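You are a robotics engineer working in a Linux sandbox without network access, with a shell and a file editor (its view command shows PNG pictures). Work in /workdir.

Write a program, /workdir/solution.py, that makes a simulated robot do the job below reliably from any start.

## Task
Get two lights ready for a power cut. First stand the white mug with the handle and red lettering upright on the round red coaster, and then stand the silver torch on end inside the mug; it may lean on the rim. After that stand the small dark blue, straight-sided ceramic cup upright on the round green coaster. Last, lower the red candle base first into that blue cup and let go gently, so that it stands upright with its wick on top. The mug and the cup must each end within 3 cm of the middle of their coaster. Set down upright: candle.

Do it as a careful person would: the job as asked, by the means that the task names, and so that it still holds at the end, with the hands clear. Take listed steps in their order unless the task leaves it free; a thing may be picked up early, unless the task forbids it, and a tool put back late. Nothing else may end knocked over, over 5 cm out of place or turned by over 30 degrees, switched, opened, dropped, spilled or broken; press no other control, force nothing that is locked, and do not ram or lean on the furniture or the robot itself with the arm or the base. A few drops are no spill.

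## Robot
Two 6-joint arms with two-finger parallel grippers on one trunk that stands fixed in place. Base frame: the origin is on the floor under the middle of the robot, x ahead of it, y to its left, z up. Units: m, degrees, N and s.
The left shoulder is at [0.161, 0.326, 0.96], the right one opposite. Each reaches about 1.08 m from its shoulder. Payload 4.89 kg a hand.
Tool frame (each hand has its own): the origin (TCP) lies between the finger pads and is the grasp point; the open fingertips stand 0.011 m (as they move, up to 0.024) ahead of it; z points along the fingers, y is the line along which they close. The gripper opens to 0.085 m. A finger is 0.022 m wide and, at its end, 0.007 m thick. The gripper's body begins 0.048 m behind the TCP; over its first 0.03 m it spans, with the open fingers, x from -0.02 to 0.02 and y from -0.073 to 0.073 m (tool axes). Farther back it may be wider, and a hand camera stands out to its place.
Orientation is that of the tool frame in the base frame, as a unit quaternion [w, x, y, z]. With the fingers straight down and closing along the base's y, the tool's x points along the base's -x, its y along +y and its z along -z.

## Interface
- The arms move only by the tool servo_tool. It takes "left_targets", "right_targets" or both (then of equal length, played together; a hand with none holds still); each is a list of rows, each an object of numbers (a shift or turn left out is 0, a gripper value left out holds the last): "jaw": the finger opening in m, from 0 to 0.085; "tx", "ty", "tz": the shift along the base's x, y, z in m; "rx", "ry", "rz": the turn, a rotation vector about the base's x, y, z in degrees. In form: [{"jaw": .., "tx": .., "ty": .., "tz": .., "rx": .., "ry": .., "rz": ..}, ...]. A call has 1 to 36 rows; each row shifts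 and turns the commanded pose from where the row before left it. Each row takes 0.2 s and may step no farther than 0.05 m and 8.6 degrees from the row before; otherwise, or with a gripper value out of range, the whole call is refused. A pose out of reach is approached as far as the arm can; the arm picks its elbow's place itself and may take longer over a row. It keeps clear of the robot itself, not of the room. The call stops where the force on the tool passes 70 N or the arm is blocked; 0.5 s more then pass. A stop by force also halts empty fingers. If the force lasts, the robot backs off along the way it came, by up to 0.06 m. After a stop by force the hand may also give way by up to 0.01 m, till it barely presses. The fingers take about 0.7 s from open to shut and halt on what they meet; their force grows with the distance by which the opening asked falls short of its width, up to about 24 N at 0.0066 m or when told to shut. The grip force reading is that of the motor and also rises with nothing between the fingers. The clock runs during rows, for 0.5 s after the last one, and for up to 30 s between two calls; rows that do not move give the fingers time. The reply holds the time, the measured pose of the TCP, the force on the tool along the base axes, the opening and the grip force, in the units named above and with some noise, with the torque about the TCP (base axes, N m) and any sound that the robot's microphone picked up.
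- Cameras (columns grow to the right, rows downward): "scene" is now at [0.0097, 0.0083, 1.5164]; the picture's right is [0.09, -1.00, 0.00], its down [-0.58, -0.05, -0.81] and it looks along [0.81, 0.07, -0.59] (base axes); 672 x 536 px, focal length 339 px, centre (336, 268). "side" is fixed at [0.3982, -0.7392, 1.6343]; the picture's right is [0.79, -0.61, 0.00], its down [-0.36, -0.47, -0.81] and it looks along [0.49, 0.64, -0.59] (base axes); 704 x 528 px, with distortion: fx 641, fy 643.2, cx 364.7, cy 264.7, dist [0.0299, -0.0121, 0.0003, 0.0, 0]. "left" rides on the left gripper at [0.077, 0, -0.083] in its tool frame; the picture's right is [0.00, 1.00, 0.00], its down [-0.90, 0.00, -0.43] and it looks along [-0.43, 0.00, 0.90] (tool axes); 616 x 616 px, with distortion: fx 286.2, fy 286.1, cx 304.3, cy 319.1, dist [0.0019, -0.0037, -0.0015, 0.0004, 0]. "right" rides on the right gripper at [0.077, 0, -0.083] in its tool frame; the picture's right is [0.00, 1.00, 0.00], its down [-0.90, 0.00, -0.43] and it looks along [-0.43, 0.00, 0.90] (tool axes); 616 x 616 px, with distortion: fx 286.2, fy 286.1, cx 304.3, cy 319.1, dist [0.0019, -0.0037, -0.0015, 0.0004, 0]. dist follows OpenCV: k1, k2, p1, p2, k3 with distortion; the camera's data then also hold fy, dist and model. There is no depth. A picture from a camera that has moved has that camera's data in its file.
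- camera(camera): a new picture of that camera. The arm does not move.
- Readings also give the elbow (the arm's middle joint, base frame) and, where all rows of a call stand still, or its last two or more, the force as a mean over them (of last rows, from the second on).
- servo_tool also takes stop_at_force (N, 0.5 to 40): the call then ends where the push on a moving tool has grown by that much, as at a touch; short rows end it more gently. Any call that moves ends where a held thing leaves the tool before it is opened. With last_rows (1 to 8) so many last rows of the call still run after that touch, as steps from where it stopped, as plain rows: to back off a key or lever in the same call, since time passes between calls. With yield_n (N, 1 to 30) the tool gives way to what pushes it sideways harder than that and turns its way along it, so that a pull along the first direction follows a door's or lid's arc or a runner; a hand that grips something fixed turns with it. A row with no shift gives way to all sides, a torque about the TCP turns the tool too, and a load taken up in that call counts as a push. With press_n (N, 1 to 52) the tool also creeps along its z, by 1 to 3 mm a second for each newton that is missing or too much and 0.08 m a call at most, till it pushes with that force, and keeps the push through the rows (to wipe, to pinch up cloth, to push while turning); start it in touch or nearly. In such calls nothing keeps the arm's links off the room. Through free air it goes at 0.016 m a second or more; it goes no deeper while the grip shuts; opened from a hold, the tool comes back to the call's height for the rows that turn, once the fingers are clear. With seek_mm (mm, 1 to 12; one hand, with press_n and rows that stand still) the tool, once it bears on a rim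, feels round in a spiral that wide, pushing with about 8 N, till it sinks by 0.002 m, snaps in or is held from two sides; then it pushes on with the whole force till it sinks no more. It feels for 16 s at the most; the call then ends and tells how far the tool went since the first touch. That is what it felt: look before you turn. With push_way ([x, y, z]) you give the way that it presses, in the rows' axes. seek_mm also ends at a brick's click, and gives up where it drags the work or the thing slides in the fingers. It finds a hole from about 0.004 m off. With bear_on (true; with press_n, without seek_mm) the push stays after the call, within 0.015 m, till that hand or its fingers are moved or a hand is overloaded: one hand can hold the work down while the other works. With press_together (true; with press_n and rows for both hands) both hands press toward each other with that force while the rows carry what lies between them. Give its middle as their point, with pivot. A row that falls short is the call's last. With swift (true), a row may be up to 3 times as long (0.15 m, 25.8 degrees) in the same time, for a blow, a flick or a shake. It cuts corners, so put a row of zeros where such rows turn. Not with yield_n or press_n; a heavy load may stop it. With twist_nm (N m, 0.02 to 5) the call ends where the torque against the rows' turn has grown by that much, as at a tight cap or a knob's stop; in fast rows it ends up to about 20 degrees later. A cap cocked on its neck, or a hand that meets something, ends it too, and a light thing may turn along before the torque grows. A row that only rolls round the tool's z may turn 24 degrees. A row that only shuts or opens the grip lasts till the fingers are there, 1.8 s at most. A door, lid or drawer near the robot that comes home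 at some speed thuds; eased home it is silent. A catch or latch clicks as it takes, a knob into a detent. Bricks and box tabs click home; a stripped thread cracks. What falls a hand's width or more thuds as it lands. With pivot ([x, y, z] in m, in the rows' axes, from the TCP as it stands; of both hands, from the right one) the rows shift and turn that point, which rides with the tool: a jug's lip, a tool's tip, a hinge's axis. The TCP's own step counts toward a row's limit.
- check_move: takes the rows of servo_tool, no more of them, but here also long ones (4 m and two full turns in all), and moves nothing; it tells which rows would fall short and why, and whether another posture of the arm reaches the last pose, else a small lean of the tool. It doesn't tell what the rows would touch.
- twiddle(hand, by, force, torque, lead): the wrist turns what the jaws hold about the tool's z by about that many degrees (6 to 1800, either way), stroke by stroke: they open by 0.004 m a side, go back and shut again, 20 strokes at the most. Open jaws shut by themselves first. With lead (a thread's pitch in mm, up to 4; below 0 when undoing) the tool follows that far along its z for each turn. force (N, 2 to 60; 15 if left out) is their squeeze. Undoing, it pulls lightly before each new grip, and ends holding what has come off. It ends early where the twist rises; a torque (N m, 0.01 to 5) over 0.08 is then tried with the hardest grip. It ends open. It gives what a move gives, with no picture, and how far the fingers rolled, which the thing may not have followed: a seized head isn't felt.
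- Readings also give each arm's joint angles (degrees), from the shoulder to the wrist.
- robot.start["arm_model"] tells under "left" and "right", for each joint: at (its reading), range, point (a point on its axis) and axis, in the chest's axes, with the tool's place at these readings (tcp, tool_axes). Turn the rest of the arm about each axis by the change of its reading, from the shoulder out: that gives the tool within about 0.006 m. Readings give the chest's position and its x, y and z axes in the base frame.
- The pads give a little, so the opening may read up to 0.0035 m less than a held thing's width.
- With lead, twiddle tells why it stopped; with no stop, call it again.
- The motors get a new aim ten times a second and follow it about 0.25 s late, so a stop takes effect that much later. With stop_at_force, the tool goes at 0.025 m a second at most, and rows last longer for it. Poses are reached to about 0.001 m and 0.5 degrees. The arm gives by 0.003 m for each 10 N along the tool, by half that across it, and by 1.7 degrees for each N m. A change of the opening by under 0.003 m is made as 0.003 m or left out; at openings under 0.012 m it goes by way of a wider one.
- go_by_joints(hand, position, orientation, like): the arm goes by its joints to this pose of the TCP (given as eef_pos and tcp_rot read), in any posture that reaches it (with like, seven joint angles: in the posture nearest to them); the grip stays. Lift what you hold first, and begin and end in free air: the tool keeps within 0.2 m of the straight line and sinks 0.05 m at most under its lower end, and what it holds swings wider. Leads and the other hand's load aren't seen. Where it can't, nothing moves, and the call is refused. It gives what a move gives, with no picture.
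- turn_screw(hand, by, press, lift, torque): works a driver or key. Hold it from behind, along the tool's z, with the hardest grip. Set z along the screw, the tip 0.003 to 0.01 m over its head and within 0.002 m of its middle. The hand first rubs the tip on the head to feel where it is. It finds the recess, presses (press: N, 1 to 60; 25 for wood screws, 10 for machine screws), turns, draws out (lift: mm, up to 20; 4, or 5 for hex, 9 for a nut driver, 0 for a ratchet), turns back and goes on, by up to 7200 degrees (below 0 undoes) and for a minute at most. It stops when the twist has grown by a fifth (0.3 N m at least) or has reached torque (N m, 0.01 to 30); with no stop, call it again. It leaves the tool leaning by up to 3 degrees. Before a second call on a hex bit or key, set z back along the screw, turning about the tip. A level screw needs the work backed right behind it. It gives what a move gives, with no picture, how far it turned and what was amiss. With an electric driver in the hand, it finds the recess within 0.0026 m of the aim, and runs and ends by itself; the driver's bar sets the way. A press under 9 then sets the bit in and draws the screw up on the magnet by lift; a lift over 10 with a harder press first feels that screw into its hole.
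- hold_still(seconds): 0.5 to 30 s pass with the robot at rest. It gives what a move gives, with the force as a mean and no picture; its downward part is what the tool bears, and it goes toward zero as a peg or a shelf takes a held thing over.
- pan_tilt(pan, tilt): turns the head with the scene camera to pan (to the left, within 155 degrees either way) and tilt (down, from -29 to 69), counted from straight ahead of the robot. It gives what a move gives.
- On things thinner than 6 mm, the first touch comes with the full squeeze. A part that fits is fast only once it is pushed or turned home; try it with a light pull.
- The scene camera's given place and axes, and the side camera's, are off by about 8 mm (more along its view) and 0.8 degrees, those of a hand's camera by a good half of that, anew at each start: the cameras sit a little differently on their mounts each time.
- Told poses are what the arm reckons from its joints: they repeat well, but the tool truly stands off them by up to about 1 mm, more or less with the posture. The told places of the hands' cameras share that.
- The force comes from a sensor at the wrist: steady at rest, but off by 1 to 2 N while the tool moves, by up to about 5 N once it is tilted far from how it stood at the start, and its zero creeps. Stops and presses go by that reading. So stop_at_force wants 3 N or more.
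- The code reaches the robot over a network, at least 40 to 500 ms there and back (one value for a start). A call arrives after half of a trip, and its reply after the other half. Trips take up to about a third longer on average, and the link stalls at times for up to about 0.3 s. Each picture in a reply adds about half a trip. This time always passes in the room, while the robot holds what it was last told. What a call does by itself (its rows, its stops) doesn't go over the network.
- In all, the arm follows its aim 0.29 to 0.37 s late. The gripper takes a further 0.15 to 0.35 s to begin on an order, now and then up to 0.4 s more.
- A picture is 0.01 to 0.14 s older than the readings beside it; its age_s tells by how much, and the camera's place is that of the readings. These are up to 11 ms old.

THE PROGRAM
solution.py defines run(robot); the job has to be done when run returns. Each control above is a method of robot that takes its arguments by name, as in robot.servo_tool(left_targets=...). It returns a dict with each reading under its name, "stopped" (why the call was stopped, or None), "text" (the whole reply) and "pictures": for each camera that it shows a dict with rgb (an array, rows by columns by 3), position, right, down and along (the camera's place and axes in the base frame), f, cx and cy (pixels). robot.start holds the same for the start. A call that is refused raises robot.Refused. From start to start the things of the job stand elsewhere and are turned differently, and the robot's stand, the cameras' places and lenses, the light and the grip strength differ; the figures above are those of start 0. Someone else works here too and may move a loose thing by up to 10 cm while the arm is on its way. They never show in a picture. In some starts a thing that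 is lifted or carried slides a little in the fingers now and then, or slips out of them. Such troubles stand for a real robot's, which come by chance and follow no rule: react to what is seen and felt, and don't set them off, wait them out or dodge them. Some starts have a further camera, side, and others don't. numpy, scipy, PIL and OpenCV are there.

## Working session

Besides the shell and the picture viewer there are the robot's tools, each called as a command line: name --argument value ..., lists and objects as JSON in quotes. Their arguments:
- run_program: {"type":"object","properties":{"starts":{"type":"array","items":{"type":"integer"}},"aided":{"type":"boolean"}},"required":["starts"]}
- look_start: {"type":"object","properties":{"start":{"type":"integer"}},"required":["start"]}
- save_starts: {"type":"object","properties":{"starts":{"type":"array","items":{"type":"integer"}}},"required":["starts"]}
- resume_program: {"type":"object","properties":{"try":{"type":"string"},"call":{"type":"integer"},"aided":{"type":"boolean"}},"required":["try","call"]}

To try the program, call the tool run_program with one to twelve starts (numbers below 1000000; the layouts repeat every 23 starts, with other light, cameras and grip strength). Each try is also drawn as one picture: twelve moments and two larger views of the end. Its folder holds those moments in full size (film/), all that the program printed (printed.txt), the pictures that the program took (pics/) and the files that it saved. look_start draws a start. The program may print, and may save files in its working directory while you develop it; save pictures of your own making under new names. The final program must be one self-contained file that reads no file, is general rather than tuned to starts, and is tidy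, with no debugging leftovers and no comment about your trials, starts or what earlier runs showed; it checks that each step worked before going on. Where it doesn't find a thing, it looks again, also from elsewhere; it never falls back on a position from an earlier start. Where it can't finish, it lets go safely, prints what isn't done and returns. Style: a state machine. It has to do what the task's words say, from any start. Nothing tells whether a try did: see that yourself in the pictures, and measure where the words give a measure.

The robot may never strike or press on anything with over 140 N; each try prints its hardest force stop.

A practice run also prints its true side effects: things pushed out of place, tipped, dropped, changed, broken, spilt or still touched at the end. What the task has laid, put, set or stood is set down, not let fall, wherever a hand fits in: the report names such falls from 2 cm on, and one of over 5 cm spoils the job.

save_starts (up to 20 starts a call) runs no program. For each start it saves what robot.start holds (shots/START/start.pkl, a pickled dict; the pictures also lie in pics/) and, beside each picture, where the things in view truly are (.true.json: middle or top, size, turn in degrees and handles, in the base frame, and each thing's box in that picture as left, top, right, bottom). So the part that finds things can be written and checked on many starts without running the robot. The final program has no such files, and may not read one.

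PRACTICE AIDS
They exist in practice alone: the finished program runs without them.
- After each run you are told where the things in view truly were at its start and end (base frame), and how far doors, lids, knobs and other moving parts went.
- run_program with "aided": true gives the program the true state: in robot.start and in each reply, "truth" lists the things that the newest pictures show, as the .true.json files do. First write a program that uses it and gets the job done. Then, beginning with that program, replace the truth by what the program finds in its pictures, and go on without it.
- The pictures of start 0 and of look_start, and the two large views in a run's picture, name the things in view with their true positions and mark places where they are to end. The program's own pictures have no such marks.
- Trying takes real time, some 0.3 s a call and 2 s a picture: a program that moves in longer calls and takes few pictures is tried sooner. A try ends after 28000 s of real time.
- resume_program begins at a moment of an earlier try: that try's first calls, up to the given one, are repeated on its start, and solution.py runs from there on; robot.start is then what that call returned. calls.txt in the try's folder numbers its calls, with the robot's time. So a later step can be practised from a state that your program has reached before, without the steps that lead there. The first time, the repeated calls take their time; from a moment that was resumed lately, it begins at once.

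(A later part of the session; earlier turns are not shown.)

```bash
cd /workdir && cat parts/p4a_view.py parts/p4b_kitchen.py
```

```text
# ---------------------------------------------------------------- pictures

UNSEEN = 0.3  # what a hidden piece of an outline scores; a clear edge scores about 1, and no edge 0


def pieces(lines, count):
    """Lines (n, 2, 3), each cut into so many pieces."""
    lines = np.asarray(lines, float)
    points = lines[:, :1] + np.linspace(0, 1, count + 1)[:, None] * (lines[:, 1:] - lines[:, :1])
    return np.stack([points[:, :-1], points[:, 1:]], 2).reshape(-1, 2, 3)


def place_lines(poses, lines):
    return apply(poses, lines.reshape(lines.shape[:-3] + (-1, 3))).reshape(len(poses), -1, 2, 3)


class View:
    """A picture freed of distortion and colour cast, its camera's pose, and how near the known things in it are."""

    def __init__(self, picture, correction=np.eye(4), robot=()):
        self.focal = np.array([picture["f"], picture.get("fy", picture["f"])])
        self.centre = np.array([picture["cx"], picture["cy"]])
        self.size = np.array(picture["rgb"].shape[1::-1])
        self.pose = make_pose(*(np.array(picture[key], float) for key in ("position", "right", "along"))) @ correction
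        self.depth = self._depth_of(robot)
        lens = np.vstack([np.c_[np.diag(self.focal), self.centre], UP])
        maps = cv2.initUndistortRectifyMap(lens, np.array(picture.get("dist", np.zeros(5)), float), None, lens,
                                           self.size.tolist(), cv2.CV_32FC1)
        rgb = cv2.remap(np.float32(picture["rgb"]) / 255, *maps, cv2.INTER_LINEAR, borderMode=cv2.BORDER_REPLICATE)
        rgb, gripper = cv2.GaussianBlur(rgb, (0, 0), 0.8), self.depth < 0.1
        if gripper.any():
            grey = np.median(rgb[gripper], 0) + 0.01
            rgb *= grey[1] / grey
        self.tone = np.log(rgb + 0.04)
        red, blue = self.tone[..., 0] - self.tone[..., 1], self.tone[..., 2] - self.tone[..., 1]
        pale = self.tone[..., 1] - np.abs(red) - np.abs(blue)
        self.tints = {"red": (red - np.abs(blue) - 0.2) / 0.3, "green": (-np.maximum(red, blue) - 0.02) / 0.1,
                      "blue": (np.minimum(blue, 0.2 - red) - 0.14) / 0.18,
                      "white": (pale + 1.6) / 0.7, "silver": (pale + 1.9) / 0.9}
        self.tints["plain red"] = cv2.erode(self.tints["red"], np.ones((5, 5)))
        self.ribbing = cv2.GaussianBlur(np.abs(cv2.Sobel(self.tone[..., 1], -1, 0, 1)), (0, 0), 1.5) + 0.025

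    def _depth_of(self, blocks):
        depths = np.full(self.size[::-1], np.inf, np.float32)
        pixels, depth = self.project(np.reshape(blocks, (-1, 8, 3)))
        for i in np.argsort(-depth.mean(1)):
            if depth[i].max() > 0.02:
                cv2.fillConvexPoly(depths, cv2.convexHull(np.int32(pixels[i].clip(-2e4, 2e4))), float(depth[i].mean()))
        return depths

    def behind(self, blocks):
        """This view with some convex blocks (n, 8 corners, 3) standing in the way."""
        view = copy.copy(self)
        view.depth = np.minimum(self.depth, self._depth_of(blocks))
        return view

    def project(self, points):
        """The pixels and depths of points."""
        local = (points - origin(self.pose)) @ self.pose[:3, :3]
        return local[..., :2] / np.maximum(local[..., 2:], 0.005) * self.focal + self.centre, local[..., 2]

    def at(self, image, pixels):
        column, row = (np.clip(pixels[..., i] + 0.5, 0, self.size[i] - 1).astype(int) for i in (0, 1))
        return image[row, column]

    def shows(self, pixels, depth):
        inside = ((pixels > 2) & (pixels < self.size - 3)).all(-1)
        return inside & (depth > 0.03) & (depth < self.at(self.depth, pixels))

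    def flanks(self, lines, reach):
        """Pixels a reach (m) to the left and right of each line's middle, its apparent length, and if it shows."""
        pixels, depth = self.project(lines)
        run, middle, depth = pixels[..., 1, :] - pixels[..., 0, :], pixels.mean(-2), depth.mean(-1).clip(0.02)
        aside = unit(run)[..., ::-1] * (1, -1) * np.maximum(reach * self.focal[0] / depth, 1.5)[..., None]
        return middle + aside, middle - aside, norm(run) * depth, self.shows(middle + aside, depth)

    def has(self, colour, pixels):
        """How surely these pixels have the colour, from 0 to 1."""
        return self.at(self.tints[colour], pixels).clip(0, 1)

    def edge(self, left, right):
        """How clearly an edge of any colours runs between these pixels, from 0 to 1."""
        middle, along = (left + right) / 2, (left - right)[..., ::-1] * (0.5, -0.5)
        change = [np.abs(self.at(self.tone, a) - self.at(self.tone, b)).max(-1)
                  for a, b in ((left, right), (middle + along, middle - along))]
        return np.maximum(change[0] - change[1], 0) / (change[0] + 0.2)


def refine(score, freedoms, reaches, count=160):
    """The pose change, mixed from freedoms (rows of shift and turn), that scores best in ever narrower trials."""
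    random = np.random.default_rng(0)
    mean, spread = np.zeros(len(freedoms)), np.eye(len(freedoms))
    for reach in reaches:
        trials = random.multivariate_normal(mean, spread, count)
        scores = score(twisted(trials @ freedoms), reach) - 0.004 * dot(trials, trials)
        best = trials[np.argsort(-scores)[:count // 8]]
        spread = 0.2 * spread + 0.8 * (best - mean).T @ (best - mean) / len(best)
        mean = best.mean(0)
    return twisted(mean @ freedoms)


# ---------------------------------------------------------------- seeing the robot itself

FINGER_EDGES = 0.001 * np.array([
    [(11.2, 43.64, -28), (11.2, 43.64, 7)], [(11.2, 48.96, 7), (11.2, 48.96, -28)],
    [(11.2, 44.5, 10.96), (11.2, 48, 10.96)], [(11.2, 44, -28.08), (11.2, 48.5, -28.08)],
    [(-11.17, 42.6, -26), (-11.17, 42.6, 6)], [(10.9, 15, -50), (10.9, 7.8, -50)],
    [(10.9, 7.8, -50), (10.9, 0, -52.07)], [(17.4, 32, -47), (17.4, 21.8, -59)]])
CUBE = np.stack(grid(*[(-1, 1)] * 3), -1)


def hand_blocks(jaw):
    """Blocks in the tool frame that hide about what the gripper hides from its own camera."""
    tip, half = fingertip(jaw), jaw / 2
    inner, outer = (half - 0.002, tip - 0.05), (half / 2 + 0.058, -0.057)
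    parts = ([(half, tip), (half + 0.007, tip), (half + 0.007, tip - 0.039), (half, tip - 0.039)],
             [(half + 0.008, tip - 0.022), (half + 0.02, tip - 0.04), outer, inner],
             [inner, outer, (0.07, -0.085), (0.008, -0.075)],
             [(0, -0.05), (0.016, -0.05), (0.035, -0.085), (0, -0.085)])
    return np.array([[(x, side * y, z) for x in (-0.0115, 0.0115) for y, z in part]
                     for part in parts for side in (-1, 1)])


def robot_blocks(rig):
    blocks = []
    for arm in rig.arms:
        balls = arm.link_balls(rig.joints(arm))[:, None]
        blocks += [*(balls[..., :3] + 0.8 * balls[..., 3:] * CUBE), *apply(rig.pose(arm), hand_blocks(rig.jaw(arm)))]
    return blocks


def camera_correction(view, tool):
    """How well the open gripper's edges fit its own camera's picture, and how that camera then sits on its mount."""
    lines = apply(np.linalg.inv(view.pose) @ tool, pieces(np.concatenate([FINGER_EDGES, FINGER_EDGES * (1, -1, 1)]), 5))

    def score(changes, reach):
        left, right, _, seen = view.flanks(place_lines(view.pose @ changes, lines), reach)
        return np.where(seen, view.edge(left, right), UNSEEN).mean(-1)

    across, along = np.linspace(-0.012, 0.012, 25), np.linspace(-0.026, 0.026, 27)
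    trials = twisted(np.stack(grid(across, across, along), -1) @ np.eye(3, 6))
    freedoms = np.diag([0.0006, 0.0006, 0.0012, 0.002, 0.002, 0.002])
    fits = np.array([refine(lambda changes, reach: score(changes @ trial, reach), freedoms, [0] * 8) @ trial
                     for trial in trials[np.argsort(-score(trials, 0.0006))[:4]]])
    scores = score(fits, 0)
    return scores.max(), np.linalg.inv(fits[scores.argmax()])


# ---------------------------------------------------------------- seeing the furniture

# Edges in the kitchen's frame. Seen from the front, the paler side of a door or wall edge is on its left.
PALE_EDGES = pieces([
    [(0, -0.615, -0.04), (0, -0.01, -0.04)], [(0, -1.5, -0.04), (0, -0.79, -0.04)],
    [(0.023, -0.01, -0.12), (0.023, -0.01, -0.85)], [(0.023, -0.615, -0.85), (0.023, -0.615, -0.12)],
    [(0.023, -0.79, -0.12), (0.023, -0.79, -0.85)], [(0.625, -0.3, 0), (0.625, -1.0, 0)]], 12)
TOP_EDGES = pieces([
    [(-0.002, 0, 0), (-0.002, -0.45, 0)], [(-0.002, -0.45, 0), (-0.002, -0.9, 0)],
    [(0.105, -0.882, 0), (0.55, -0.882, 0)], [(0.105, -0.882, 0), (0.105, -1.2, 0)]], 12)
MACHINE_EDGES = pieces([
    [(0.3, -0.08, 0.215), (0.3, -0.08, 0.31)], [(0.29, -0.056, 0.31), (0.29, -0.056, 0.215)],
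    [(0.3, -0.005, 0), (0, -0.005, 0)]], 12)


def kitchen_fit(views, frames, reach):
    """How well the furniture's edges show for each frame; the finer the reach, the less far edges count."""
    total = 0
    for view, edges in itertools.product(views, [PALE_EDGES] + [TOP_EDGES, MACHINE_EDGES] * int(reach < 0.02)):
        lines = place_lines(frames, edges)
        left, right, _, seen = view.flanks(lines, reach)
        paler = view.at(view.tone[..., 2], left) - view.at(view.tone[..., 2], right)
        clear = view.edge(left, right) if edges is TOP_EDGES else paler / (np.abs(paler) + 0.3)
        far = norm(lines[:, :, 0] - origin(view.pose)) / (150 * reach)
        total += (seen * (clear - 0.15) / (1 + far ** 2)).mean(-1)
    return total


def settle_kitchen(views, frames, spread):
    """The best of the fits that start from these frames."""
    def settled(frame):
        return frame @ refine(lambda changes, reach: kitchen_fit(views, frame @ changes, reach),
                              np.eye(6)[[0, 1, 5]] * spread, np.geomspace(spread, 0.002, 9))

    fits = np.array([settled(frame) for frame in frames])
    return fits[kitchen_fit(views, fits, spread / 2).argmax()]


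def locate_kitchen(views):
    """How well the kitchen fits and its frame, from a search over all stands in front of the worktop."""
    away, along, height = grid(np.arange(0.35, 1.05, 0.025), np.arange(-0.2, 1.4, 0.03), WORKTOP)
    frames = spun(np.eye(4), np.arange(-75, 76, 3) * DEG)[:, None] @ make_pose(np.c_[away, along, height], X, UP)
    scores = np.concatenate([kitchen_fit(views, batch, 0.03) for batch in frames])
    frame = settle_kitchen(views, np.concatenate(frames)[np.argsort(-scores)[:30:6]], 0.025)
    return kitchen_fit(views, frame[None], 0.012)[0], frame
```

run_program --starts '[112,113,114,115,116,117,118,119,120,121,122,123]'

```text
start 112: the program ran to its end; ended at 275 s after 100 calls; force stops 0; side effects: none; picture: runs/022_start112/film.png
truly, at the start (base frame, m): lettered mug middle [0.799, 0.216, 0.998], turned -118.0 degrees; coaster middle [0.959, -0.198, 0.913], turned 17.0 degrees; torch middle [0.592, -0.081, 0.932], turned -83.0 degrees; white mug top [0.808, 0.232, 0.955], turned -118.0 degrees; ramekin middle [0.993, -0.362, 0.933], turned -28.0 degrees; coaster middle [0.813, -0.299, 0.913], turned -57.0 degrees; pillar candle middle [0.671, -0.416, 0.955], turned 41.0 degrees; ramekin top [0.993, -0.362, 0.914], turned -28.0 degrees; fridge door middle [0.544, 0.728, 1.373], turned to 0.0 degrees (shut 0.0, open 110.0)
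truly, at the end (base frame, m): lettered mug middle [0.949, -0.209, 0.965], turned -139.0 degrees; coaster middle [0.959, -0.198, 0.913], turned 16.0 degrees; torch middle [0.96, -0.196, 1.005], turned 1.0 degrees; white mug top [0.963, -0.196, 0.922], turned -139.0 degrees; ramekin middle [0.816, -0.299, 0.938], turned -9.0 degrees; coaster middle [0.813, -0.299, 0.913], turned -57.0 degrees; pillar candle middle [0.817, -0.3, 0.965], turned 51.0 degrees; ramekin top [0.816, -0.299, 0.92], turned -9.0 degrees; fridge door middle [0.544, 0.728, 1.373], turned to 0.0 degrees (shut 0.0, open 110.0); sink window middle [1.081, -0.49, 1.498], turned to 11.5 degrees (shut 0.0, open 12.0); tall beaker middle [1.115, -0.291, 1.039], turned -90.0 degrees; sink window handle middle [1.044, 0.041, 1.382], turned to 0.0 degrees (shut 0.0, open 180.0)
truly, parts that move: fridge door turns from 0 (shut) to 110 (open) degrees: 0 at the start, 0 to 0 on the way, 0 at the end; steam knob turns from 0 (shut) to 90 (open) degrees: 0 at the start, 0 to 0 on the way, 0 at the end; coffee strength dial turns from 0 (shut) to 180 (open) degrees: 90 at the start, 90 to 90 on the way, 90 at the end; coffee machine rinse key slides from 0 (shut) to 3 (open) mm: -0 at the start, -0 to -0 on the way, -0 at the end; coffee machine power key slides from 0 (shut) to 3 (open) mm: -0 at the start, -0 to -0 on the way, -0 at the end; coffee machine espresso key slides from 0 (shut) to 3 (open) mm: -0 at the start, -0 to -0 on the way, -0 at the end; coffee machine long coffee key slides from 0 (shut) to 3 (open) mm: -0 at the start, -0 to -0 on the way, -0 at the end; sink window turns from 0 (shut) to 12 (open) degrees: 11.5 at the start, 11.5 to 11.5 on the way, 11.5 at the end

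start 113: the program ran to its end; ended at 420 s after 127 calls; force stops 0; side effects: none; picture: runs/022_start113/film.png
truly, at the start (base frame, m): lettered mug middle [0.849, 0.266, 0.998], turned -118.0 degrees; coaster middle [0.95, -0.078, 0.913], turned -97.0 degrees; torch middle [0.795, -0.227, 0.932], turned 57.0 degrees; white mug top [0.858, 0.282, 0.955], turned -118.0 degrees; ramekin middle [1.093, -0.377, 0.933], turned -104.0 degrees; coaster middle [0.964, -0.372, 0.913], turned -171.0 degrees; pillar candle middle [0.653, -0.371, 0.955], turned -63.0 degrees; ramekin top [1.093, -0.377, 0.914], turned -104.0 degrees; steam knob middle [0.895, 0.197, 1.15], turned to 0.0 degrees (shut 0.0, open 90.0); coffee strength dial middle [0.895, 0.282, 1.17], turned to 90.0 degrees (shut 0.0, open 180.0); coffee machine rinse key middle [0.906, 0.227, 1.207], slid to -0.0 (shut 0.0, open 0.003); cocoa sachet middle [0.733, 0.004, 0.912], turned -90.0 degrees; coffee machine espresso key middle [0.906, 0.34, 1.178], slid to -0.0 (shut 0.0, open 0.003); coffee machine power key middle [0.906, 0.34, 1.207], slid to -0.0 (shut 0.0, open 0.003); coffee machine long coffee key middle [0.906, 0.34, 1.149], slid to -0.0 (shut 0.0, open 0.003); cocoa sachet middle [0.817, 0.019, 0.917], turned -115.0 degrees
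truly, at the end (base frame, m): lettered mug middle [0.933, -0.08, 0.965], turned -172.0 degrees; coaster middle [0.95, -0.078, 0.913], turned -97.0 degrees; torch middle [0.95, -0.083, 1.004], turned 59.0 degrees; white mug top [0.951, -0.078, 0.922], turned -172.0 degrees; ramekin middle [0.966, -0.372, 0.938], turned -123.0 degrees; coaster middle [0.964, -0.372, 0.913], turned -171.0 degrees; pillar candle middle [0.966, -0.371, 0.965], turned -63.0 degrees; ramekin top [0.966, -0.372, 0.92], turned -123.0 degrees; fridge door middle [0.594, 0.778, 1.373], turned to 0.0 degrees (shut 0.0, open 110.0); tall beaker middle [1.165, -0.241, 1.039], turned -90.0 degrees; tall beaker middle [1.165, -0.241, 0.985], turned -90.0 degrees; coffee spoon middle [1.152, -0.111, 0.978], turned 64.0 degrees; sink window middle [1.131, -0.44, 1.498], turned to 11.5 degrees (shut 0.0, open 12.0); cocoa sachet middle [0.817, 0.019, 0.917], turned -115.0 degrees; sink window handle middle [1.094, 0.091, 1.382], turned to 0.0 degrees (shut 0.0, open 180.0); coffee spoon middle [1.198, -0.137, 0.978], turned -116.0 degrees
truly, parts that move: steam knob turns from 0 (shut) to 90 (open) degrees: 0 at the start, 0 to 0 on the way, 0 at the end; coffee strength dial turns from 0 (shut) to 180 (open) degrees: 90 at the start, 90 to 90 on the way, 90 at the end; coffee machine rinse key slides from 0 (shut) to 3 (open) mm: -0 at the start, -0 to -0 on the way, -0 at the end; coffee machine espresso key slides from 0 (shut) to 3 (open) mm: -0 at the start, -0 to -0 on the way, -0 at the end; coffee machine power key slides from 0 (shut) to 3 (open) mm: -0 at the start, -0 to -0 on the way, -0 at the end; coffee machine long coffee key slides from 0 (shut) to 3 (open) mm: -0 at the start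, -0 to -0 on the way, -0 at the end; fridge door turns from 0 (shut) to 110 (open) degrees: 0 at the start, 0 to 0 on the way, 0 at the end; tap spout turns from -15 (shut) to 80 (open) degrees: 0 at the start, 0 to 0 on the way, 0 at the end

start 114: the program ran to its end; ended at 242 s after 97 calls; force stops 0; side effects: none; picture: runs/022_start114/film.png
truly, at the start (base frame, m): lettered mug middle [0.799, 0.215, 0.998], turned -118.0 degrees; coaster middle [0.944, -0.192, 0.913], turned 61.0 degrees; torch middle [0.652, -0.259, 0.932], turned 43.0 degrees; white mug top [0.808, 0.232, 0.955], turned -118.0 degrees; ramekin middle [0.797, -0.212, 0.933], turned 63.0 degrees; coaster middle [0.835, -0.392, 0.913], turned -160.0 degrees; pillar candle middle [0.641, -0.455, 0.955], turned -12.0 degrees; ramekin top [0.797, -0.212, 0.914], turned 63.0 degrees; fridge door middle [0.545, 0.728, 1.373], turned to 0.0 degrees (shut 0.0, open 110.0); cocoa sachet middle [0.683, -0.046, 0.912], turned -90.0 degrees
truly, at the end (base frame, m): lettered mug middle [0.93, -0.204, 0.965], turned -140.0 degrees; coaster middle [0.944, -0.192, 0.913], turned 61.0 degrees; torch middle [0.941, -0.192, 1.005], turned 5.0 degrees; white mug top [0.944, -0.193, 0.922], turned -140.0 degrees; ramekin middle [0.834, -0.393, 0.938], turned 55.0 degrees; coaster middle [0.835, -0.392, 0.913], turned -160.0 degrees; pillar candle middle [0.834, -0.393, 0.965], turned -1.0 degrees; ramekin top [0.834, -0.393, 0.92], turned 55.0 degrees; fridge door middle [0.545, 0.728, 1.373], turned to 0.0 degrees (shut 0.0, open 110.0); tall beaker middle [1.115, -0.291, 1.039], turned -90.0 degrees; sink window middle [1.081, -0.491, 1.498], turned to 11.5 degrees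 (shut 0.0, open 12.0); tall beaker middle [1.115, -0.291, 0.985], turned -90.0 degrees; coffee spoon middle [1.102, -0.161, 0.978], turned 64.0 degrees; coffee spoon middle [1.148, -0.187, 0.978], turned -116.0 degrees
truly, parts that move: fridge door turns from 0 (shut) to 110 (open) degrees: 0 at the start, 0 to 0 on the way, 0 at the end; steam knob turns from 0 (shut) to 90 (open) degrees: 0 at the start, 0 to 0 on the way, 0 at the end; coffee machine rinse key slides from 0 (shut) to 3 (open) mm: -0 at the start, -0 to -0 on the way, -0 at the end; coffee strength dial turns from 0 (shut) to 180 (open) degrees: 90 at the start, 90 to 90 on the way, 90 at the end; coffee machine power key slides from 0 (shut) to 3 (open) mm: -0 at the start, -0 to -0 on the way, -0 at the end; coffee machine espresso key slides from 0 (shut) to 3 (open) mm: -0 at the start, -0 to -0 on the way, -0 at the end; coffee machine long coffee key slides from 0 (shut) to 3 (open) mm: -0 at the start, -0 to -0 on the way, -0 at the end; tap spout turns from -15 (shut) to 80 (open) degrees: 0 at the start, 0 to 0 on the way, 0 at the end

start 115: the program ran to its end; ended at 272 s after 95 calls; force stops 0; side effects: none; picture: runs/022_start115/film.png
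truly, at the start (base frame, m): lettered mug middle [0.849, 0.265, 0.998], turned -118.0 degrees; coaster middle [0.974, -0.135, 0.913], turned 64.0 degrees; torch middle [0.724, -0.168, 0.932], turned 58.0 degrees; white mug top [0.858, 0.282, 0.955], turned -118.0 degrees; ramekin middle [0.968, -0.308, 0.933], turned 116.0 degrees; coaster middle [0.786, -0.339, 0.913], turned -80.0 degrees; pillar candle middle [0.665, -0.293, 0.955], turned -9.0 degrees; ramekin top [0.968, -0.308, 0.914], turned 116.0 degrees; fridge door middle [0.595, 0.778, 1.373], turned to 0.0 degrees (shut 0.0, open 110.0); cocoa sachet middle [0.733, 0.004, 0.912], turned -90.0 degrees
truly, at the end (base frame, m): lettered mug middle [0.956, -0.147, 0.965], turned -147.0 degrees; coaster middle [0.974, -0.135, 0.913], turned 64.0 degrees; torch middle [0.966, -0.138, 1.005], turned -29.0 degrees; white mug top [0.971, -0.137, 0.922], turned -147.0 degrees; ramekin middle [0.784, -0.341, 0.938], turned 109.0 degrees; coaster middle [0.786, -0.339, 0.913], turned -80.0 degrees; pillar candle middle [0.782, -0.342, 0.965], turned -9.0 degrees; ramekin top [0.784, -0.341, 0.92], turned 109.0 degrees; fridge door middle [0.595, 0.778, 1.373], turned to 0.0 degrees (shut 0.0, open 110.0); sink window middle [1.131, -0.441, 1.498], turned to 11.5 degrees (shut 0.0, open 12.0)
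truly, parts that move: fridge door turns from 0 (shut) to 110 (open) degrees: 0 at the start, 0 to 0 on the way, 0 at the end; steam knob turns from 0 (shut) to 90 (open) degrees: 0 at the start, 0 to 0 on the way, 0 at the end; coffee machine rinse key slides from 0 (shut) to 3 (open) mm: -0 at the start, -0 to -0 on the way, -0 at the end; coffee strength dial turns from 0 (shut) to 180 (open) degrees: 90 at the start, 90 to 90 on the way, 90 at the end; coffee machine power key slides from 0 (shut) to 3 (open) mm: -0 at the start, -0 to -0 on the way, -0 at the end; coffee machine espresso key slides from 0 (shut) to 3 (open) mm: -0 at the start, -0 to -0 on the way, -0 at the end; coffee machine long coffee key slides from 0 (shut) to 3 (open) mm: -0 at the start, -0 to -0 on the way, -0 at the end; sink window turns from 0 (shut) to 12 (open) degrees: 11.5 at the start, 11.5 to 11.5 on the way, 11.5 at the end

start 116: the program ran to its end; ended at 295 s after 124 calls; force stops 0; side effects: none; picture: runs/022_start116/film.png
truly, at the start (base frame, m): lettered mug middle [0.899, 0.215, 0.998], turned -118.0 degrees; coaster middle [1.009, -0.189, 0.913], turned -35.0 degrees; torch middle [0.75, -0.191, 0.932], turned -46.0 degrees; white mug top [0.908, 0.232, 0.955], turned -118.0 degrees; ramekin middle [1.096, -0.336, 0.933], turned -75.0 degrees; coaster middle [0.899, -0.326, 0.913], turned -93.0 degrees; pillar candle middle [0.791, -0.382, 0.955], turned -47.0 degrees; ramekin top [1.096, -0.336, 0.914], turned -75.0 degrees; fridge door middle [0.645, 0.728, 1.373], turned to 0.0 degrees (shut 0.0, open 110.0); cordial bottle middle [0.728, 0.715, 1.014], turned -93.0 degrees
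truly, at the end (base frame, m): lettered mug middle [0.995, -0.191, 0.965], turned -176.0 degrees; coaster middle [1.009, -0.189, 0.913], turned -35.0 degrees; torch middle [1.007, -0.189, 1.005], turned -9.0 degrees; white mug top [1.013, -0.189, 0.922], turned -176.0 degrees; ramekin middle [0.898, -0.325, 0.938], turned -94.0 degrees; coaster middle [0.899, -0.326, 0.913], turned -93.0 degrees; pillar candle middle [0.898, -0.326, 0.965], turned -37.0 degrees; ramekin top [0.898, -0.325, 0.92], turned -94.0 degrees; fridge door middle [0.645, 0.728, 1.373], turned to 0.0 degrees (shut 0.0, open 110.0); cordial bottle middle [0.728, 0.715, 1.014], turned -93.0 degrees; sink window middle [1.181, -0.491, 1.498], turned to 11.5 degrees (shut 0.0, open 12.0)
truly, parts that move: fridge door turns from 0 (shut) to 110 (open) degrees: 0 at the start, 0 to 0 on the way, 0 at the end; steam knob turns from 0 (shut) to 90 (open) degrees: 0 at the start, 0 to 0 on the way, 0 at the end; coffee machine rinse key slides from 0 (shut) to 3 (open) mm: -0 at the start, -0 to -0 on the way, -0 at the end; coffee strength dial turns from 0 (shut) to 180 (open) degrees: 90 at the start, 90 to 90 on the way, 90 at the end; coffee machine power key slides from 0 (shut) to 3 (open) mm: -0 at the start, -0 to -0 on the way, -0 at the end; coffee machine espresso key slides from 0 (shut) to 3 (open) mm: -0 at the start, -0 to -0 on the way, -0 at the end; coffee machine long coffee key slides from 0 (shut) to 3 (open) mm: -0 at the start, -0 to -0 on the way, -0 at the end; sink window turns from 0 (shut) to 12 (open) degrees: 11.5 at the start, 11.5 to 11.5 on the way, 11.5 at the end

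start 117: the program ran to its end; ended at 316 s after 101 calls; force stops 0; side effects: none; picture: runs/022_start117/film.png
truly, at the start (base frame, m): lettered mug middle [0.799, 0.416, 0.998], turned -118.0 degrees; coaster middle [0.868, 0.032, 0.913], turned -48.0 degrees; torch middle [0.667, -0.064, 0.932], turned -8.0 degrees; white mug top [0.808, 0.432, 0.955], turned -118.0 degrees; ramekin middle [0.903, -0.184, 0.933], turned 90.0 degrees; coaster middle [0.76, -0.228, 0.913], turned -96.0 degrees; pillar candle middle [0.624, -0.138, 0.955], turned 179.0 degrees; ramekin top [0.903, -0.184, 0.914], turned 90.0 degrees; fridge door middle [0.544, 0.928, 1.373], turned to 0.0 degrees (shut 0.0, open 110.0)
truly, at the end (base frame, m): lettered mug middle [0.849, 0.027, 0.965], turned -165.0 degrees; coaster middle [0.868, 0.032, 0.913], turned -48.0 degrees; torch middle [0.864, 0.035, 1.005], turned -29.0 degrees; white mug top [0.867, 0.031, 0.922], turned -165.0 degrees; ramekin middle [0.76, -0.227, 0.938], turned 80.0 degrees; coaster middle [0.76, -0.228, 0.913], turned -96.0 degrees; pillar candle middle [0.759, -0.228, 0.965], turned 169.0 degrees; ramekin top [0.76, -0.227, 0.92], turned 80.0 degrees; sink window middle [1.081, -0.29, 1.498], turned to 11.5 degrees (shut 0.0, open 12.0); fridge door middle [0.544, 0.928, 1.373], turned to 0.0 degrees (shut 0.0, open 110.0)
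truly, parts that move: fridge door turns from 0 (shut) to 110 (open) degrees: 0 at the start, 0 to 0 on the way, 0 at the end; steam knob turns from 0 (shut) to 90 (open) degrees: 0 at the start, 0 to 0 on the way, 0 at the end; coffee strength dial turns from 0 (shut) to 180 (open) degrees: 90 at the start, 90 to 90 on the way, 90 at the end; bean hopper lid turns from 0 (shut) to 88 (open) degrees: -0 at the start, -0 to -0 on the way, -0 at the end; sink window handle turns from 0 (shut) to 180 (open) degrees: 0 at the start, 0 to 0 on the way, 0 at the end; coffee machine rinse key slides from 0 (shut) to 3 (open) mm: -0 at the start, -0 to -0 on the way, -0 at the end; coffee machine power key slides from 0 (shut) to 3 (open) mm: -0 at the start, -0 to -0 on the way, -0 at the end; coffee machine espresso key slides from 0 (shut) to 3 (open) mm: -0 at the start, -0 to -0 on the way, -0 at the end

start 118: the program ran to its end; ended at 245 s after 96 calls; force stops 0; side effects: none; picture: runs/022_start118/film.png
truly, at the start (base frame, m): lettered mug middle [0.799, 0.216, 0.998], turned -118.0 degrees; coaster middle [0.947, -0.175, 0.913], turned -89.0 degrees; torch middle [0.69, -0.227, 0.932], turned -79.0 degrees; white mug top [0.808, 0.232, 0.955], turned -118.0 degrees; ramekin middle [1.003, -0.368, 0.933], turned -81.0 degrees; coaster middle [0.835, -0.365, 0.913], turned 86.0 degrees; pillar candle middle [0.6, -0.196, 0.955], turned 32.0 degrees; ramekin top [1.003, -0.368, 0.914], turned -81.0 degrees; fridge door middle [0.544, 0.728, 1.373], turned to 0.0 degrees (shut 0.0, open 110.0)
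truly, at the end (base frame, m): lettered mug middle [0.933, -0.187, 0.965], turned -141.0 degrees; coaster middle [0.947, -0.175, 0.913], turned -89.0 degrees; torch middle [0.944, -0.175, 1.005], turned 1.0 degrees; white mug top [0.947, -0.175, 0.922], turned -141.0 degrees; ramekin middle [0.835, -0.366, 0.938], turned -81.0 degrees; coaster middle [0.835, -0.365, 0.913], turned 86.0 degrees; pillar candle middle [0.834, -0.367, 0.965], turned 12.0 degrees; ramekin top [0.835, -0.366, 0.92], turned -81.0 degrees; fridge door middle [0.544, 0.728, 1.373], turned to 0.0 degrees (shut 0.0, open 110.0); tall beaker middle [1.115, -0.291, 1.039], turned -90.0 degrees; tall beaker middle [1.115, -0.291, 0.985], turned -90.0 degrees; sink window middle [1.081, -0.49, 1.498], turned to 11.5 degrees (shut 0.0, open 12.0); coffee spoon middle [1.102, -0.161, 0.978], turned 64.0 degrees; cocoa sachet middle [0.767, -0.031, 0.917], turned -115.0 degrees; coffee spoon middle [1.148, -0.187, 0.978], turned -116.0 degrees; sink window handle middle [1.044, 0.041, 1.382], turned to 0.0 degrees (shut 0.0, open 180.0)
truly, parts that move: fridge door turns from 0 (shut) to 110 (open) degrees: 0 at the start, 0 to 0 on the way, 0 at the end; steam knob turns from 0 (shut) to 90 (open) degrees: 0 at the start, 0 to 0 on the way, 0 at the end; coffee strength dial turns from 0 (shut) to 180 (open) degrees: 90 at the start, 90 to 90 on the way, 90 at the end; coffee machine rinse key slides from 0 (shut) to 3 (open) mm: -0 at the start, -0 to -0 on the way, -0 at the end; coffee machine power key slides from 0 (shut) to 3 (open) mm: -0 at the start, -0 to -0 on the way, -0 at the end; coffee machine espresso key slides from 0 (shut) to 3 (open) mm: -0 at the start, -0 to -0 on the way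, -0 at the end; coffee machine long coffee key slides from 0 (shut) to 3 (open) mm: -0 at the start, -0 to -0 on the way, -0 at the end; sink window turns from 0 (shut) to 12 (open) degrees: 11.5 at the start, 11.5 to 11.5 on the way, 11.5 at the end

start 119: the program ran to its end; ended at 325 s after 120 calls; force stops 0; side effects: none; picture: runs/022_start119/film.png
truly, at the start (base frame, m): lettered mug middle [0.849, 0.566, 0.998], turned -118.0 degrees; coaster middle [0.962, 0.171, 0.913], turned 61.0 degrees; torch middle [0.722, 0.12, 0.932], turned -44.0 degrees; white mug top [0.858, 0.582, 0.955], turned -118.0 degrees; ramekin middle [1.016, -0.024, 0.933], turned 0.0 degrees; coaster middle [0.815, -0.063, 0.913], turned -121.0 degrees; pillar candle middle [0.7, -0.067, 0.955], turned -62.0 degrees; ramekin top [1.016, -0.024, 0.914], turned 0.0 degrees
truly, at the end (base frame, m): lettered mug middle [0.948, 0.16, 0.965], turned -144.0 degrees; coaster middle [0.962, 0.171, 0.913], turned 61.0 degrees; torch middle [0.958, 0.172, 1.005], turned -15.0 degrees; white mug top [0.963, 0.171, 0.922], turned -144.0 degrees; ramekin middle [0.815, -0.064, 0.938], turned 19.0 degrees; coaster middle [0.815, -0.063, 0.913], turned -121.0 degrees; pillar candle middle [0.815, -0.065, 0.965], turned -62.0 degrees; ramekin top [0.815, -0.064, 0.92], turned 19.0 degrees
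truly, parts that move: steam knob turns from 0 (shut) to 90 (open) degrees: 0 at the start, 0 to 0 on the way, 0 at the end; coffee machine rinse key slides from 0 (shut) to 3 (open) mm: -0 at the start, -0 to -0 on the way, -0 at the end; coffee strength dial turns from 0 (shut) to 180 (open) degrees: 90 at the start, 90 to 90 on the way, 90 at the end; coffee machine power key slides from 0 (shut) to 3 (open) mm: -0 at the start, -0 to -0 on the way, -0 at the end; coffee machine espresso key slides from 0 (shut) to 3 (open) mm: -0 at the start, -0 to -0 on the way, -0 at the end; bean hopper lid turns from 0 (shut) to 88 (open) degrees: -0 at the start, -0 to -0 on the way, -0 at the end; coffee machine long coffee key slides from 0 (shut) to 3 (open) mm: -0 at the start, -0 to -0 on the way, -0 at the end; tap spout turns from -15 (shut) to 80 (open) degrees: 0 at the start, 0 to 0 on the way, 0 at the end

start 120: the program ran to its end; ended at 398 s after 139 calls; force stops 0; side effects: none; picture: runs/022_start120/film.png
truly, at the start (base frame, m): lettered mug middle [0.899, 0.365, 0.998], turned -118.0 degrees; coaster middle [1.031, 0.074, 0.913], turned -78.0 degrees; torch middle [0.748, -0.128, 0.932], turned -128.0 degrees; white mug top [0.908, 0.382, 0.955], turned -118.0 degrees; ramekin middle [1.092, -0.247, 0.933], turned 19.0 degrees; coaster middle [0.986, -0.116, 0.913], turned -36.0 degrees; pillar candle middle [0.738, -0.277, 0.955], turned 153.0 degrees; ramekin top [1.092, -0.247, 0.914], turned 19.0 degrees; fridge door middle [0.645, 0.878, 1.373], turned to 0.0 degrees (shut 0.0, open 110.0)
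truly, at the end (base frame, m): lettered mug middle [1.017, 0.065, 0.965], turned -158.0 degrees; coaster middle [1.031, 0.074, 0.913], turned -78.0 degrees; torch middle [1.033, 0.074, 1.005], turned -29.0 degrees; white mug top [1.034, 0.072, 0.922], turned -158.0 degrees; ramekin middle [0.987, -0.115, 0.938], turned 0.0 degrees; coaster middle [0.986, -0.116, 0.913], turned -36.0 degrees; pillar candle middle [0.986, -0.116, 0.965], turned 173.0 degrees; ramekin top [0.987, -0.115, 0.92], turned 0.0 degrees; fridge door middle [0.645, 0.878, 1.373], turned to 0.0 degrees (shut 0.0, open 110.0); tall beaker middle [1.215, -0.141, 1.039], turned -90.0 degrees; sink window middle [1.181, -0.341, 1.498], turned to 11.5 degrees (shut 0.0, open 12.0); tall beaker middle [1.215, -0.141, 0.985], turned -90.0 degrees; cocoa sachet middle [0.867, 0.119, 0.917], turned -115.0 degrees; coffee spoon middle [1.202, -0.011, 0.978], turned 64.0 degrees; cocoa sachet middle [0.783, 0.104, 0.912], turned -90.0 degrees
truly, parts that move: fridge door turns from 0 (shut) to 110 (open) degrees: 0 at the start, 0 to 0 on the way, 0 at the end; steam knob turns from 0 (shut) to 90 (open) degrees: 0 at the start, 0 to 0 on the way, 0 at the end; coffee machine rinse key slides from 0 (shut) to 3 (open) mm: -0 at the start, -0 to -0 on the way, -0 at the end; coffee machine power key slides from 0 (shut) to 3 (open) mm: -0 at the start, -0 to -0 on the way, -0 at the end; coffee strength dial turns from 0 (shut) to 180 (open) degrees: 90 at the start, 90 to 90 on the way, 90 at the end; coffee machine espresso key slides from 0 (shut) to 3 (open) mm: -0 at the start, -0 to -0 on the way, -0 at the end; bean hopper lid turns from 0 (shut) to 88 (open) degrees: -0 at the start, -0 to -0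 on the way, -0 at the end; coffee machine long coffee key slides from 0 (shut) to 3 (open) mm: -0 at the start, -0 to -0 on the way, -0 at the end

start 121: the program ran to its end; ended at 271 s after 104 calls; force stops 0; side effects: none; picture: runs/022_start121/film.png
truly, at the start (base frame, m): lettered mug middle [0.448, 0.894, 0.998], turned -73.0 degrees; coaster middle [0.757, 0.679, 0.913], turned 50.0 degrees; torch middle [0.653, 0.516, 0.932], turned 91.0 degrees; white mug top [0.443, 0.912, 0.955], turned -73.0 degrees; ramekin middle [0.95, 0.658, 0.933], turned -154.0 degrees; coaster middle [0.858, 0.402, 0.913], turned -127.0 degrees; pillar candle middle [0.872, 0.548, 0.955], turned 120.0 degrees; ramekin top [0.95, 0.658, 0.914], turned -154.0 degrees; coffee machine power key middle [0.436, 0.987, 1.207], slid to -0.0 (shut 0.0, open 0.003); coffee machine espresso key middle [0.436, 0.987, 1.178], slid to -0.0 (shut 0.0, open 0.003); coffee machine long coffee key middle [0.436, 0.987, 1.149], slid to -0.0 (shut 0.0, open 0.003); coffee strength dial middle [0.469, 0.938, 1.17], turned to 90.0 degrees (shut 0.0, open 180.0); coffee machine rinse key middle [0.516, 0.908, 1.207], slid to -0.0 (shut 0.0, open 0.003); steam knob middle [0.529, 0.878, 1.15], turned to 0.0 degrees (shut 0.0, open 90.0); fridge door middle [-0.094, 1.076, 1.373], turned to 0.0 degrees (shut 0.0, open 110.0)
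truly, at the end (base frame, m): lettered mug middle [0.75, 0.659, 0.965], turned -108.0 degrees; coaster middle [0.757, 0.679, 0.913], turned 50.0 degrees; torch middle [0.75, 0.672, 1.005], turned 20.0 degrees; white mug top [0.756, 0.677, 0.922], turned -108.0 degrees; ramekin middle [0.858, 0.401, 0.938], turned 173.0 degrees; coaster middle [0.858, 0.402, 0.913], turned -127.0 degrees; pillar candle middle [0.857, 0.402, 0.965], turned 110.0 degrees; ramekin top [0.858, 0.401, 0.92], turned 173.0 degrees
truly, parts that move: coffee machine power key slides from 0 (shut) to 3 (open) mm: -0 at the start, -0 to -0 on the way, -0 at the end; coffee machine espresso key slides from 0 (shut) to 3 (open) mm: -0 at the start, -0 to -0 on the way, -0 at the end; coffee machine long coffee key slides from 0 (shut) to 3 (open) mm: -0 at the start, -0 to -0 on the way, -0 at the end; coffee strength dial turns from 0 (shut) to 180 (open) degrees: 90 at the start, 90 to 90 on the way, 90 at the end; coffee machine rinse key slides from 0 (shut) to 3 (open) mm: -0 at the start, -0 to -0 on the way, -0 at the end; steam knob turns from 0 (shut) to 90 (open) degrees: 0 at the start, 0 to 0 on the way, 0 at the end; fridge door turns from 0 (shut) to 110 (open) degrees: 0 at the start, 0 to 0 on the way, 0 at the end; bean hopper lid turns from 0 (shut) to 88 (open) degrees: -0 at the start, -0 to -0 on the way, -0 at the end

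start 122: the program ran to its end; ended at 311 s after 111 calls; force stops 0; side effects: none; picture: runs/022_start122/film.png
truly, at the start (base frame, m): lettered mug middle [0.799, 0.315, 0.998], turned -118.0 degrees; coaster middle [0.859, -0.102, 0.913], turned -77.0 degrees; torch middle [0.642, -0.095, 0.932], turned -171.0 degrees; white mug top [0.808, 0.332, 0.955], turned -118.0 degrees; ramekin middle [0.955, -0.326, 0.933], turned -160.0 degrees; coaster middle [0.816, -0.251, 0.913], turned 88.0 degrees; pillar candle middle [0.718, -0.294, 0.955], turned 109.0 degrees; ramekin top [0.955, -0.326, 0.914], turned -160.0 degrees; fridge door middle [0.545, 0.828, 1.373], turned to 0.0 degrees (shut 0.0, open 110.0)
truly, at the end (base frame, m): lettered mug middle [0.842, -0.114, 0.965], turned -161.0 degrees; coaster middle [0.859, -0.102, 0.913], turned -77.0 degrees; torch middle [0.857, -0.106, 1.005], turned -40.0 degrees; white mug top [0.86, -0.108, 0.922], turned -161.0 degrees; ramekin middle [0.815, -0.253, 0.938], turned -21.0 degrees; coaster middle [0.816, -0.251, 0.913], turned 88.0 degrees; pillar candle middle [0.815, -0.253, 0.965], turned 109.0 degrees; ramekin top [0.815, -0.253, 0.92], turned -21.0 degrees; fridge door middle [0.545, 0.828, 1.373], turned to 0.0 degrees (shut 0.0, open 110.0); steam knob middle [0.845, 0.247, 1.15], turned to 0.0 degrees (shut 0.0, open 90.0); sink window handle middle [1.044, 0.141, 1.382], turned to 0.0 degrees (shut 0.0, open 180.0); coffee machine rinse key middle [0.857, 0.277, 1.207], slid to -0.0 (shut 0.0, open 0.003); cocoa sachet middle [0.683, 0.054, 0.912], turned -90.0 degrees; cocoa sachet middle [0.767, 0.069, 0.917], turned -115.0 degrees
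truly, parts that move: fridge door turns from 0 (shut) to 110 (open) degrees: 0 at the start, 0 to 0 on the way, 0 at the end; steam knob turns from 0 (shut) to 90 (open) degrees: 0 at the start, 0 to 0 on the way, 0 at the end; coffee machine rinse key slides from 0 (shut) to 3 (open) mm: -0 at the start, -0 to -0 on the way, -0 at the end; coffee strength dial turns from 0 (shut) to 180 (open) degrees: 90 at the start, 90 to 90 on the way, 90 at the end; coffee machine power key slides from 0 (shut) to 3 (open) mm: -0 at the start, -0 to -0 on the way, -0 at the end; coffee machine espresso key slides from 0 (shut) to 3 (open) mm: -0 at the start, -0 to -0 on the way, -0 at the end; coffee machine long coffee key slides from 0 (shut) to 3 (open) mm: -0 at the start, -0 to -0 on the way, -0 at the end; sink window handle turns from 0 (shut) to 180 (open) degrees: 0 at the start, 0 to 0 on the way, 0 at the end

start 123: the program ran to its end; ended at 291 s after 105 calls; force stops 0; side effects: none; picture: runs/022_start123/film.png
truly, at the start (base frame, m): lettered mug middle [0.899, 0.315, 0.998], turned -118.0 degrees; coaster middle [0.995, -0.102, 0.913], turned 125.0 degrees; torch middle [0.794, -0.122, 0.932], turned 124.0 degrees; white mug top [0.908, 0.332, 0.955], turned -118.0 degrees; ramekin middle [1.003, -0.268, 0.933], turned 72.0 degrees; coaster middle [0.869, -0.295, 0.913], turned -64.0 degrees; pillar candle middle [0.696, -0.354, 0.955], turned -99.0 degrees; ramekin top [1.003, -0.268, 0.914], turned 72.0 degrees; fridge door middle [0.645, 0.828, 1.373], turned to 0.0 degrees (shut 0.0, open 110.0)
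truly, at the end (base frame, m): lettered mug middle [0.981, -0.108, 0.965], turned -162.0 degrees; coaster middle [0.995, -0.102, 0.913], turned 125.0 degrees; torch middle [0.996, -0.105, 1.005], turned 1.0 degrees; white mug top [0.999, -0.102, 0.922], turned -162.0 degrees; ramekin middle [0.87, -0.294, 0.938], turned 72.0 degrees; coaster middle [0.869, -0.295, 0.913], turned -64.0 degrees; pillar candle middle [0.871, -0.294, 0.965], turned -89.0 degrees; ramekin top [0.87, -0.294, 0.92], turned 72.0 degrees; fridge door middle [0.645, 0.828, 1.373], turned to 0.0 degrees (shut 0.0, open 110.0); sink window middle [1.181, -0.391, 1.498], turned to 11.5 degrees (shut 0.0, open 12.0)
truly, parts that move: fridge door turns from 0 (shut) to 110 (open) degrees: 0 at the start, 0 to 0 on the way, 0 at the end; steam knob turns from 0 (shut) to 90 (open) degrees: 0 at the start, 0 to 0 on the way, 0 at the end; coffee machine rinse key slides from 0 (shut) to 3 (open) mm: -0 at the start, -0 to -0 on the way, -0 at the end; coffee strength dial turns from 0 (shut) to 180 (open) degrees: 90 at the start, 90 to 90 on the way, 90 at the end; bean hopper lid turns from 0 (shut) to 88 (open) degrees: -0 at the start, -0 to -0 on the way, -0 at the end; coffee machine power key slides from 0 (shut) to 3 (open) mm: -0 at the start, -0 to -0 on the way, -0 at the end; coffee machine espresso key slides from 0 (shut) to 3 (open) mm: -0 at the start, -0 to -0 on the way, -0 at the end; coffee machine long coffee key slides from 0 (shut) to 3 (open) mm: -0 at the start, -0 to -0 on the way, -0 at the end
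```

```bash
cd /workdir && cp solution.py solution_022.py && for d in runs/022_*; do echo "$d: printed=[$(cat $d/printed.txt | tr '\n' ' ')]"; done; ls runs/022_start113 runs/022_start113/film; head -40 runs/022_start113/calls.txt
```

```text
runs/022_start112: printed=[]
runs/022_start113: printed=[]
runs/022_start114: printed=[]
runs/022_start115: printed=[]
runs/022_start116: printed=[]
runs/022_start117: printed=[]
runs/022_start118: printed=[]
runs/022_start119: printed=[]
runs/022_start120: printed=[]
runs/022_start121: printed=[]
runs/022_start122: printed=[]
runs/022_start123: printed=[]
runs/022_start113:
calls.txt
film
film.png
pics
printed.txt
solution.py

runs/022_start113/film:
00_0s.png
01_29s.png
02_68s.png
03_99s.png
04_118s.png
05_145s.png
06_182s.png
07_225s.png
08_277s.png
09_315s.png
10_371s.png
11_420s.png
1 0.2 s camera
2 2.7 s camera
3 5.0 s camera
4 22.7 s servo_tool
5 26.1 s servo_tool
6 29.5 s servo_tool
7 29.8 s camera
8 41.6 s servo_tool
9 42.0 s camera
10 52.2 s servo_tool
11 52.6 s camera
12 67.5 s servo_tool
13 69.7 s servo_tool
14 93.2 s servo_tool
15 97.0 s servo_tool
16 97.3 s camera
17 99.3 s servo_tool
18 102.6 s servo_tool
19 102.9 s camera
20 104.8 s servo_tool
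21 108.4 s servo_tool
22 108.8 s camera
23 110.8 s servo_tool
24 112.4 s servo_tool
25 118.3 s servo_tool
26 118.7 s camera
27 127.8 s servo_tool
28 130.6 s servo_tool
29 133.8 s servo_tool
30 136.1 s servo_tool
31 136.4 s camera
32 140.6 s servo_tool
33 143.1 s servo_tool
34 145.4 s servo_tool
35 147.0 s servo_tool
36 152.4 s servo_tool
37 152.7 s camera
38 162.6 s servo_tool
39 167.8 s servo_tool
40 171.1 s servo_tool
```

View /workdir/runs/022_start113/film.png

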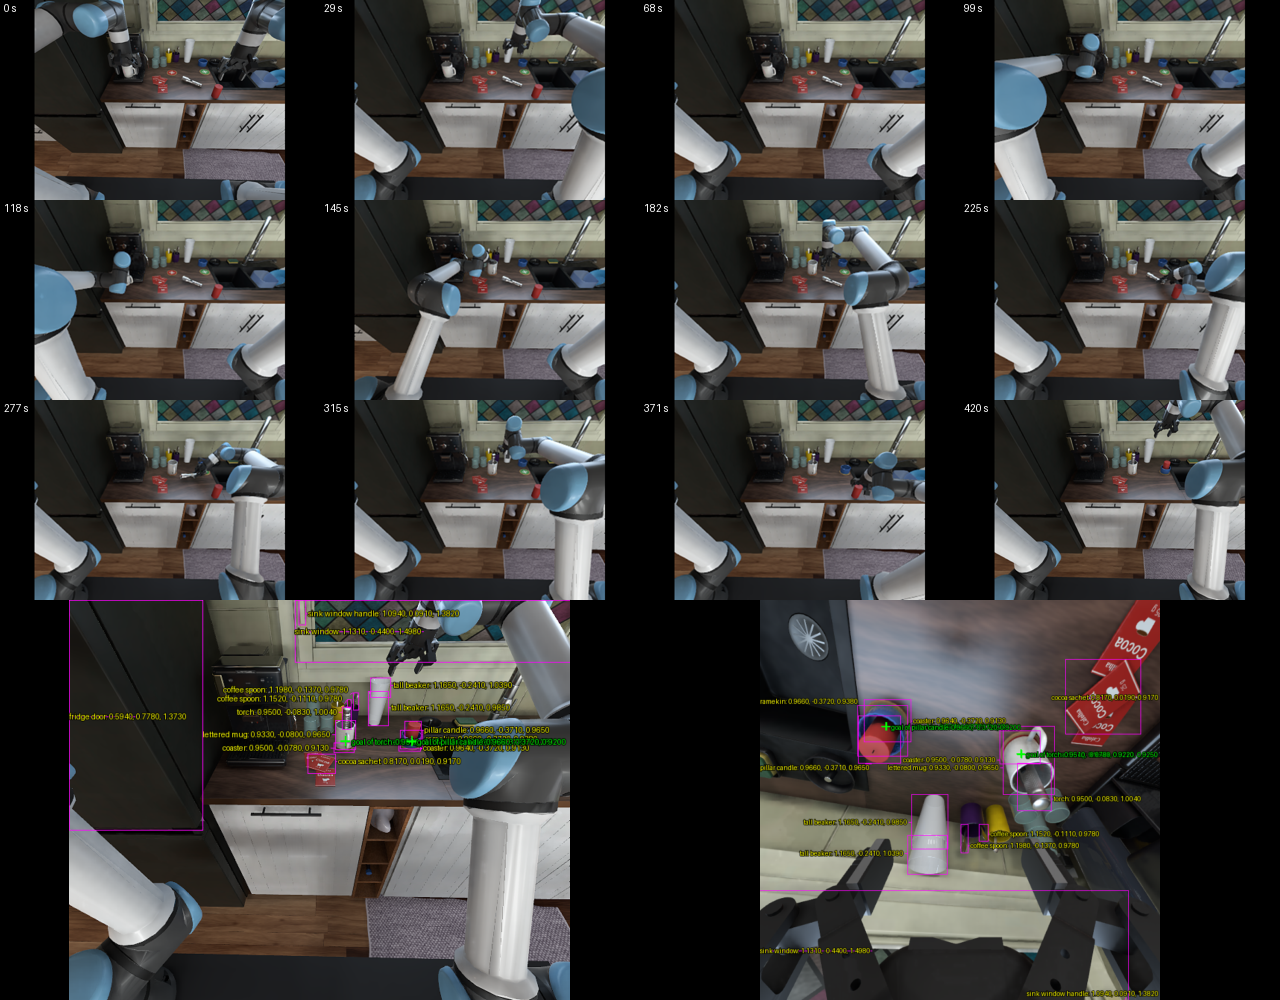

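```bash
cd /workdir && ls runs/022_start113/pics | tail -4; cat > endm.py <<'E'
import sys,glob,cv2,numpy as np
ims=[]
for d in sys.argv[1:]:
    f=sorted(glob.glob(d+'/pics/*.png'))[-1]
    im=cv2.imread(f)[40:460,60:560]; im=cv2.resize(im,(400,336))
    cv2.putText(im,d.split('start')[-1],(5,22),0,0.8,(0,255,255),2); ims.append(im)
while len(ims)%4: ims.append(0*ims[0])
cv2.imwrite('view/a.png',np.vstack([np.hstack(ims[i:i+4]) for i in range(0,len(ims),4)]))
E
python endm.py runs/022_*
```

```text
154_right.json
154_right.png
156_right.json
156_right.png
```

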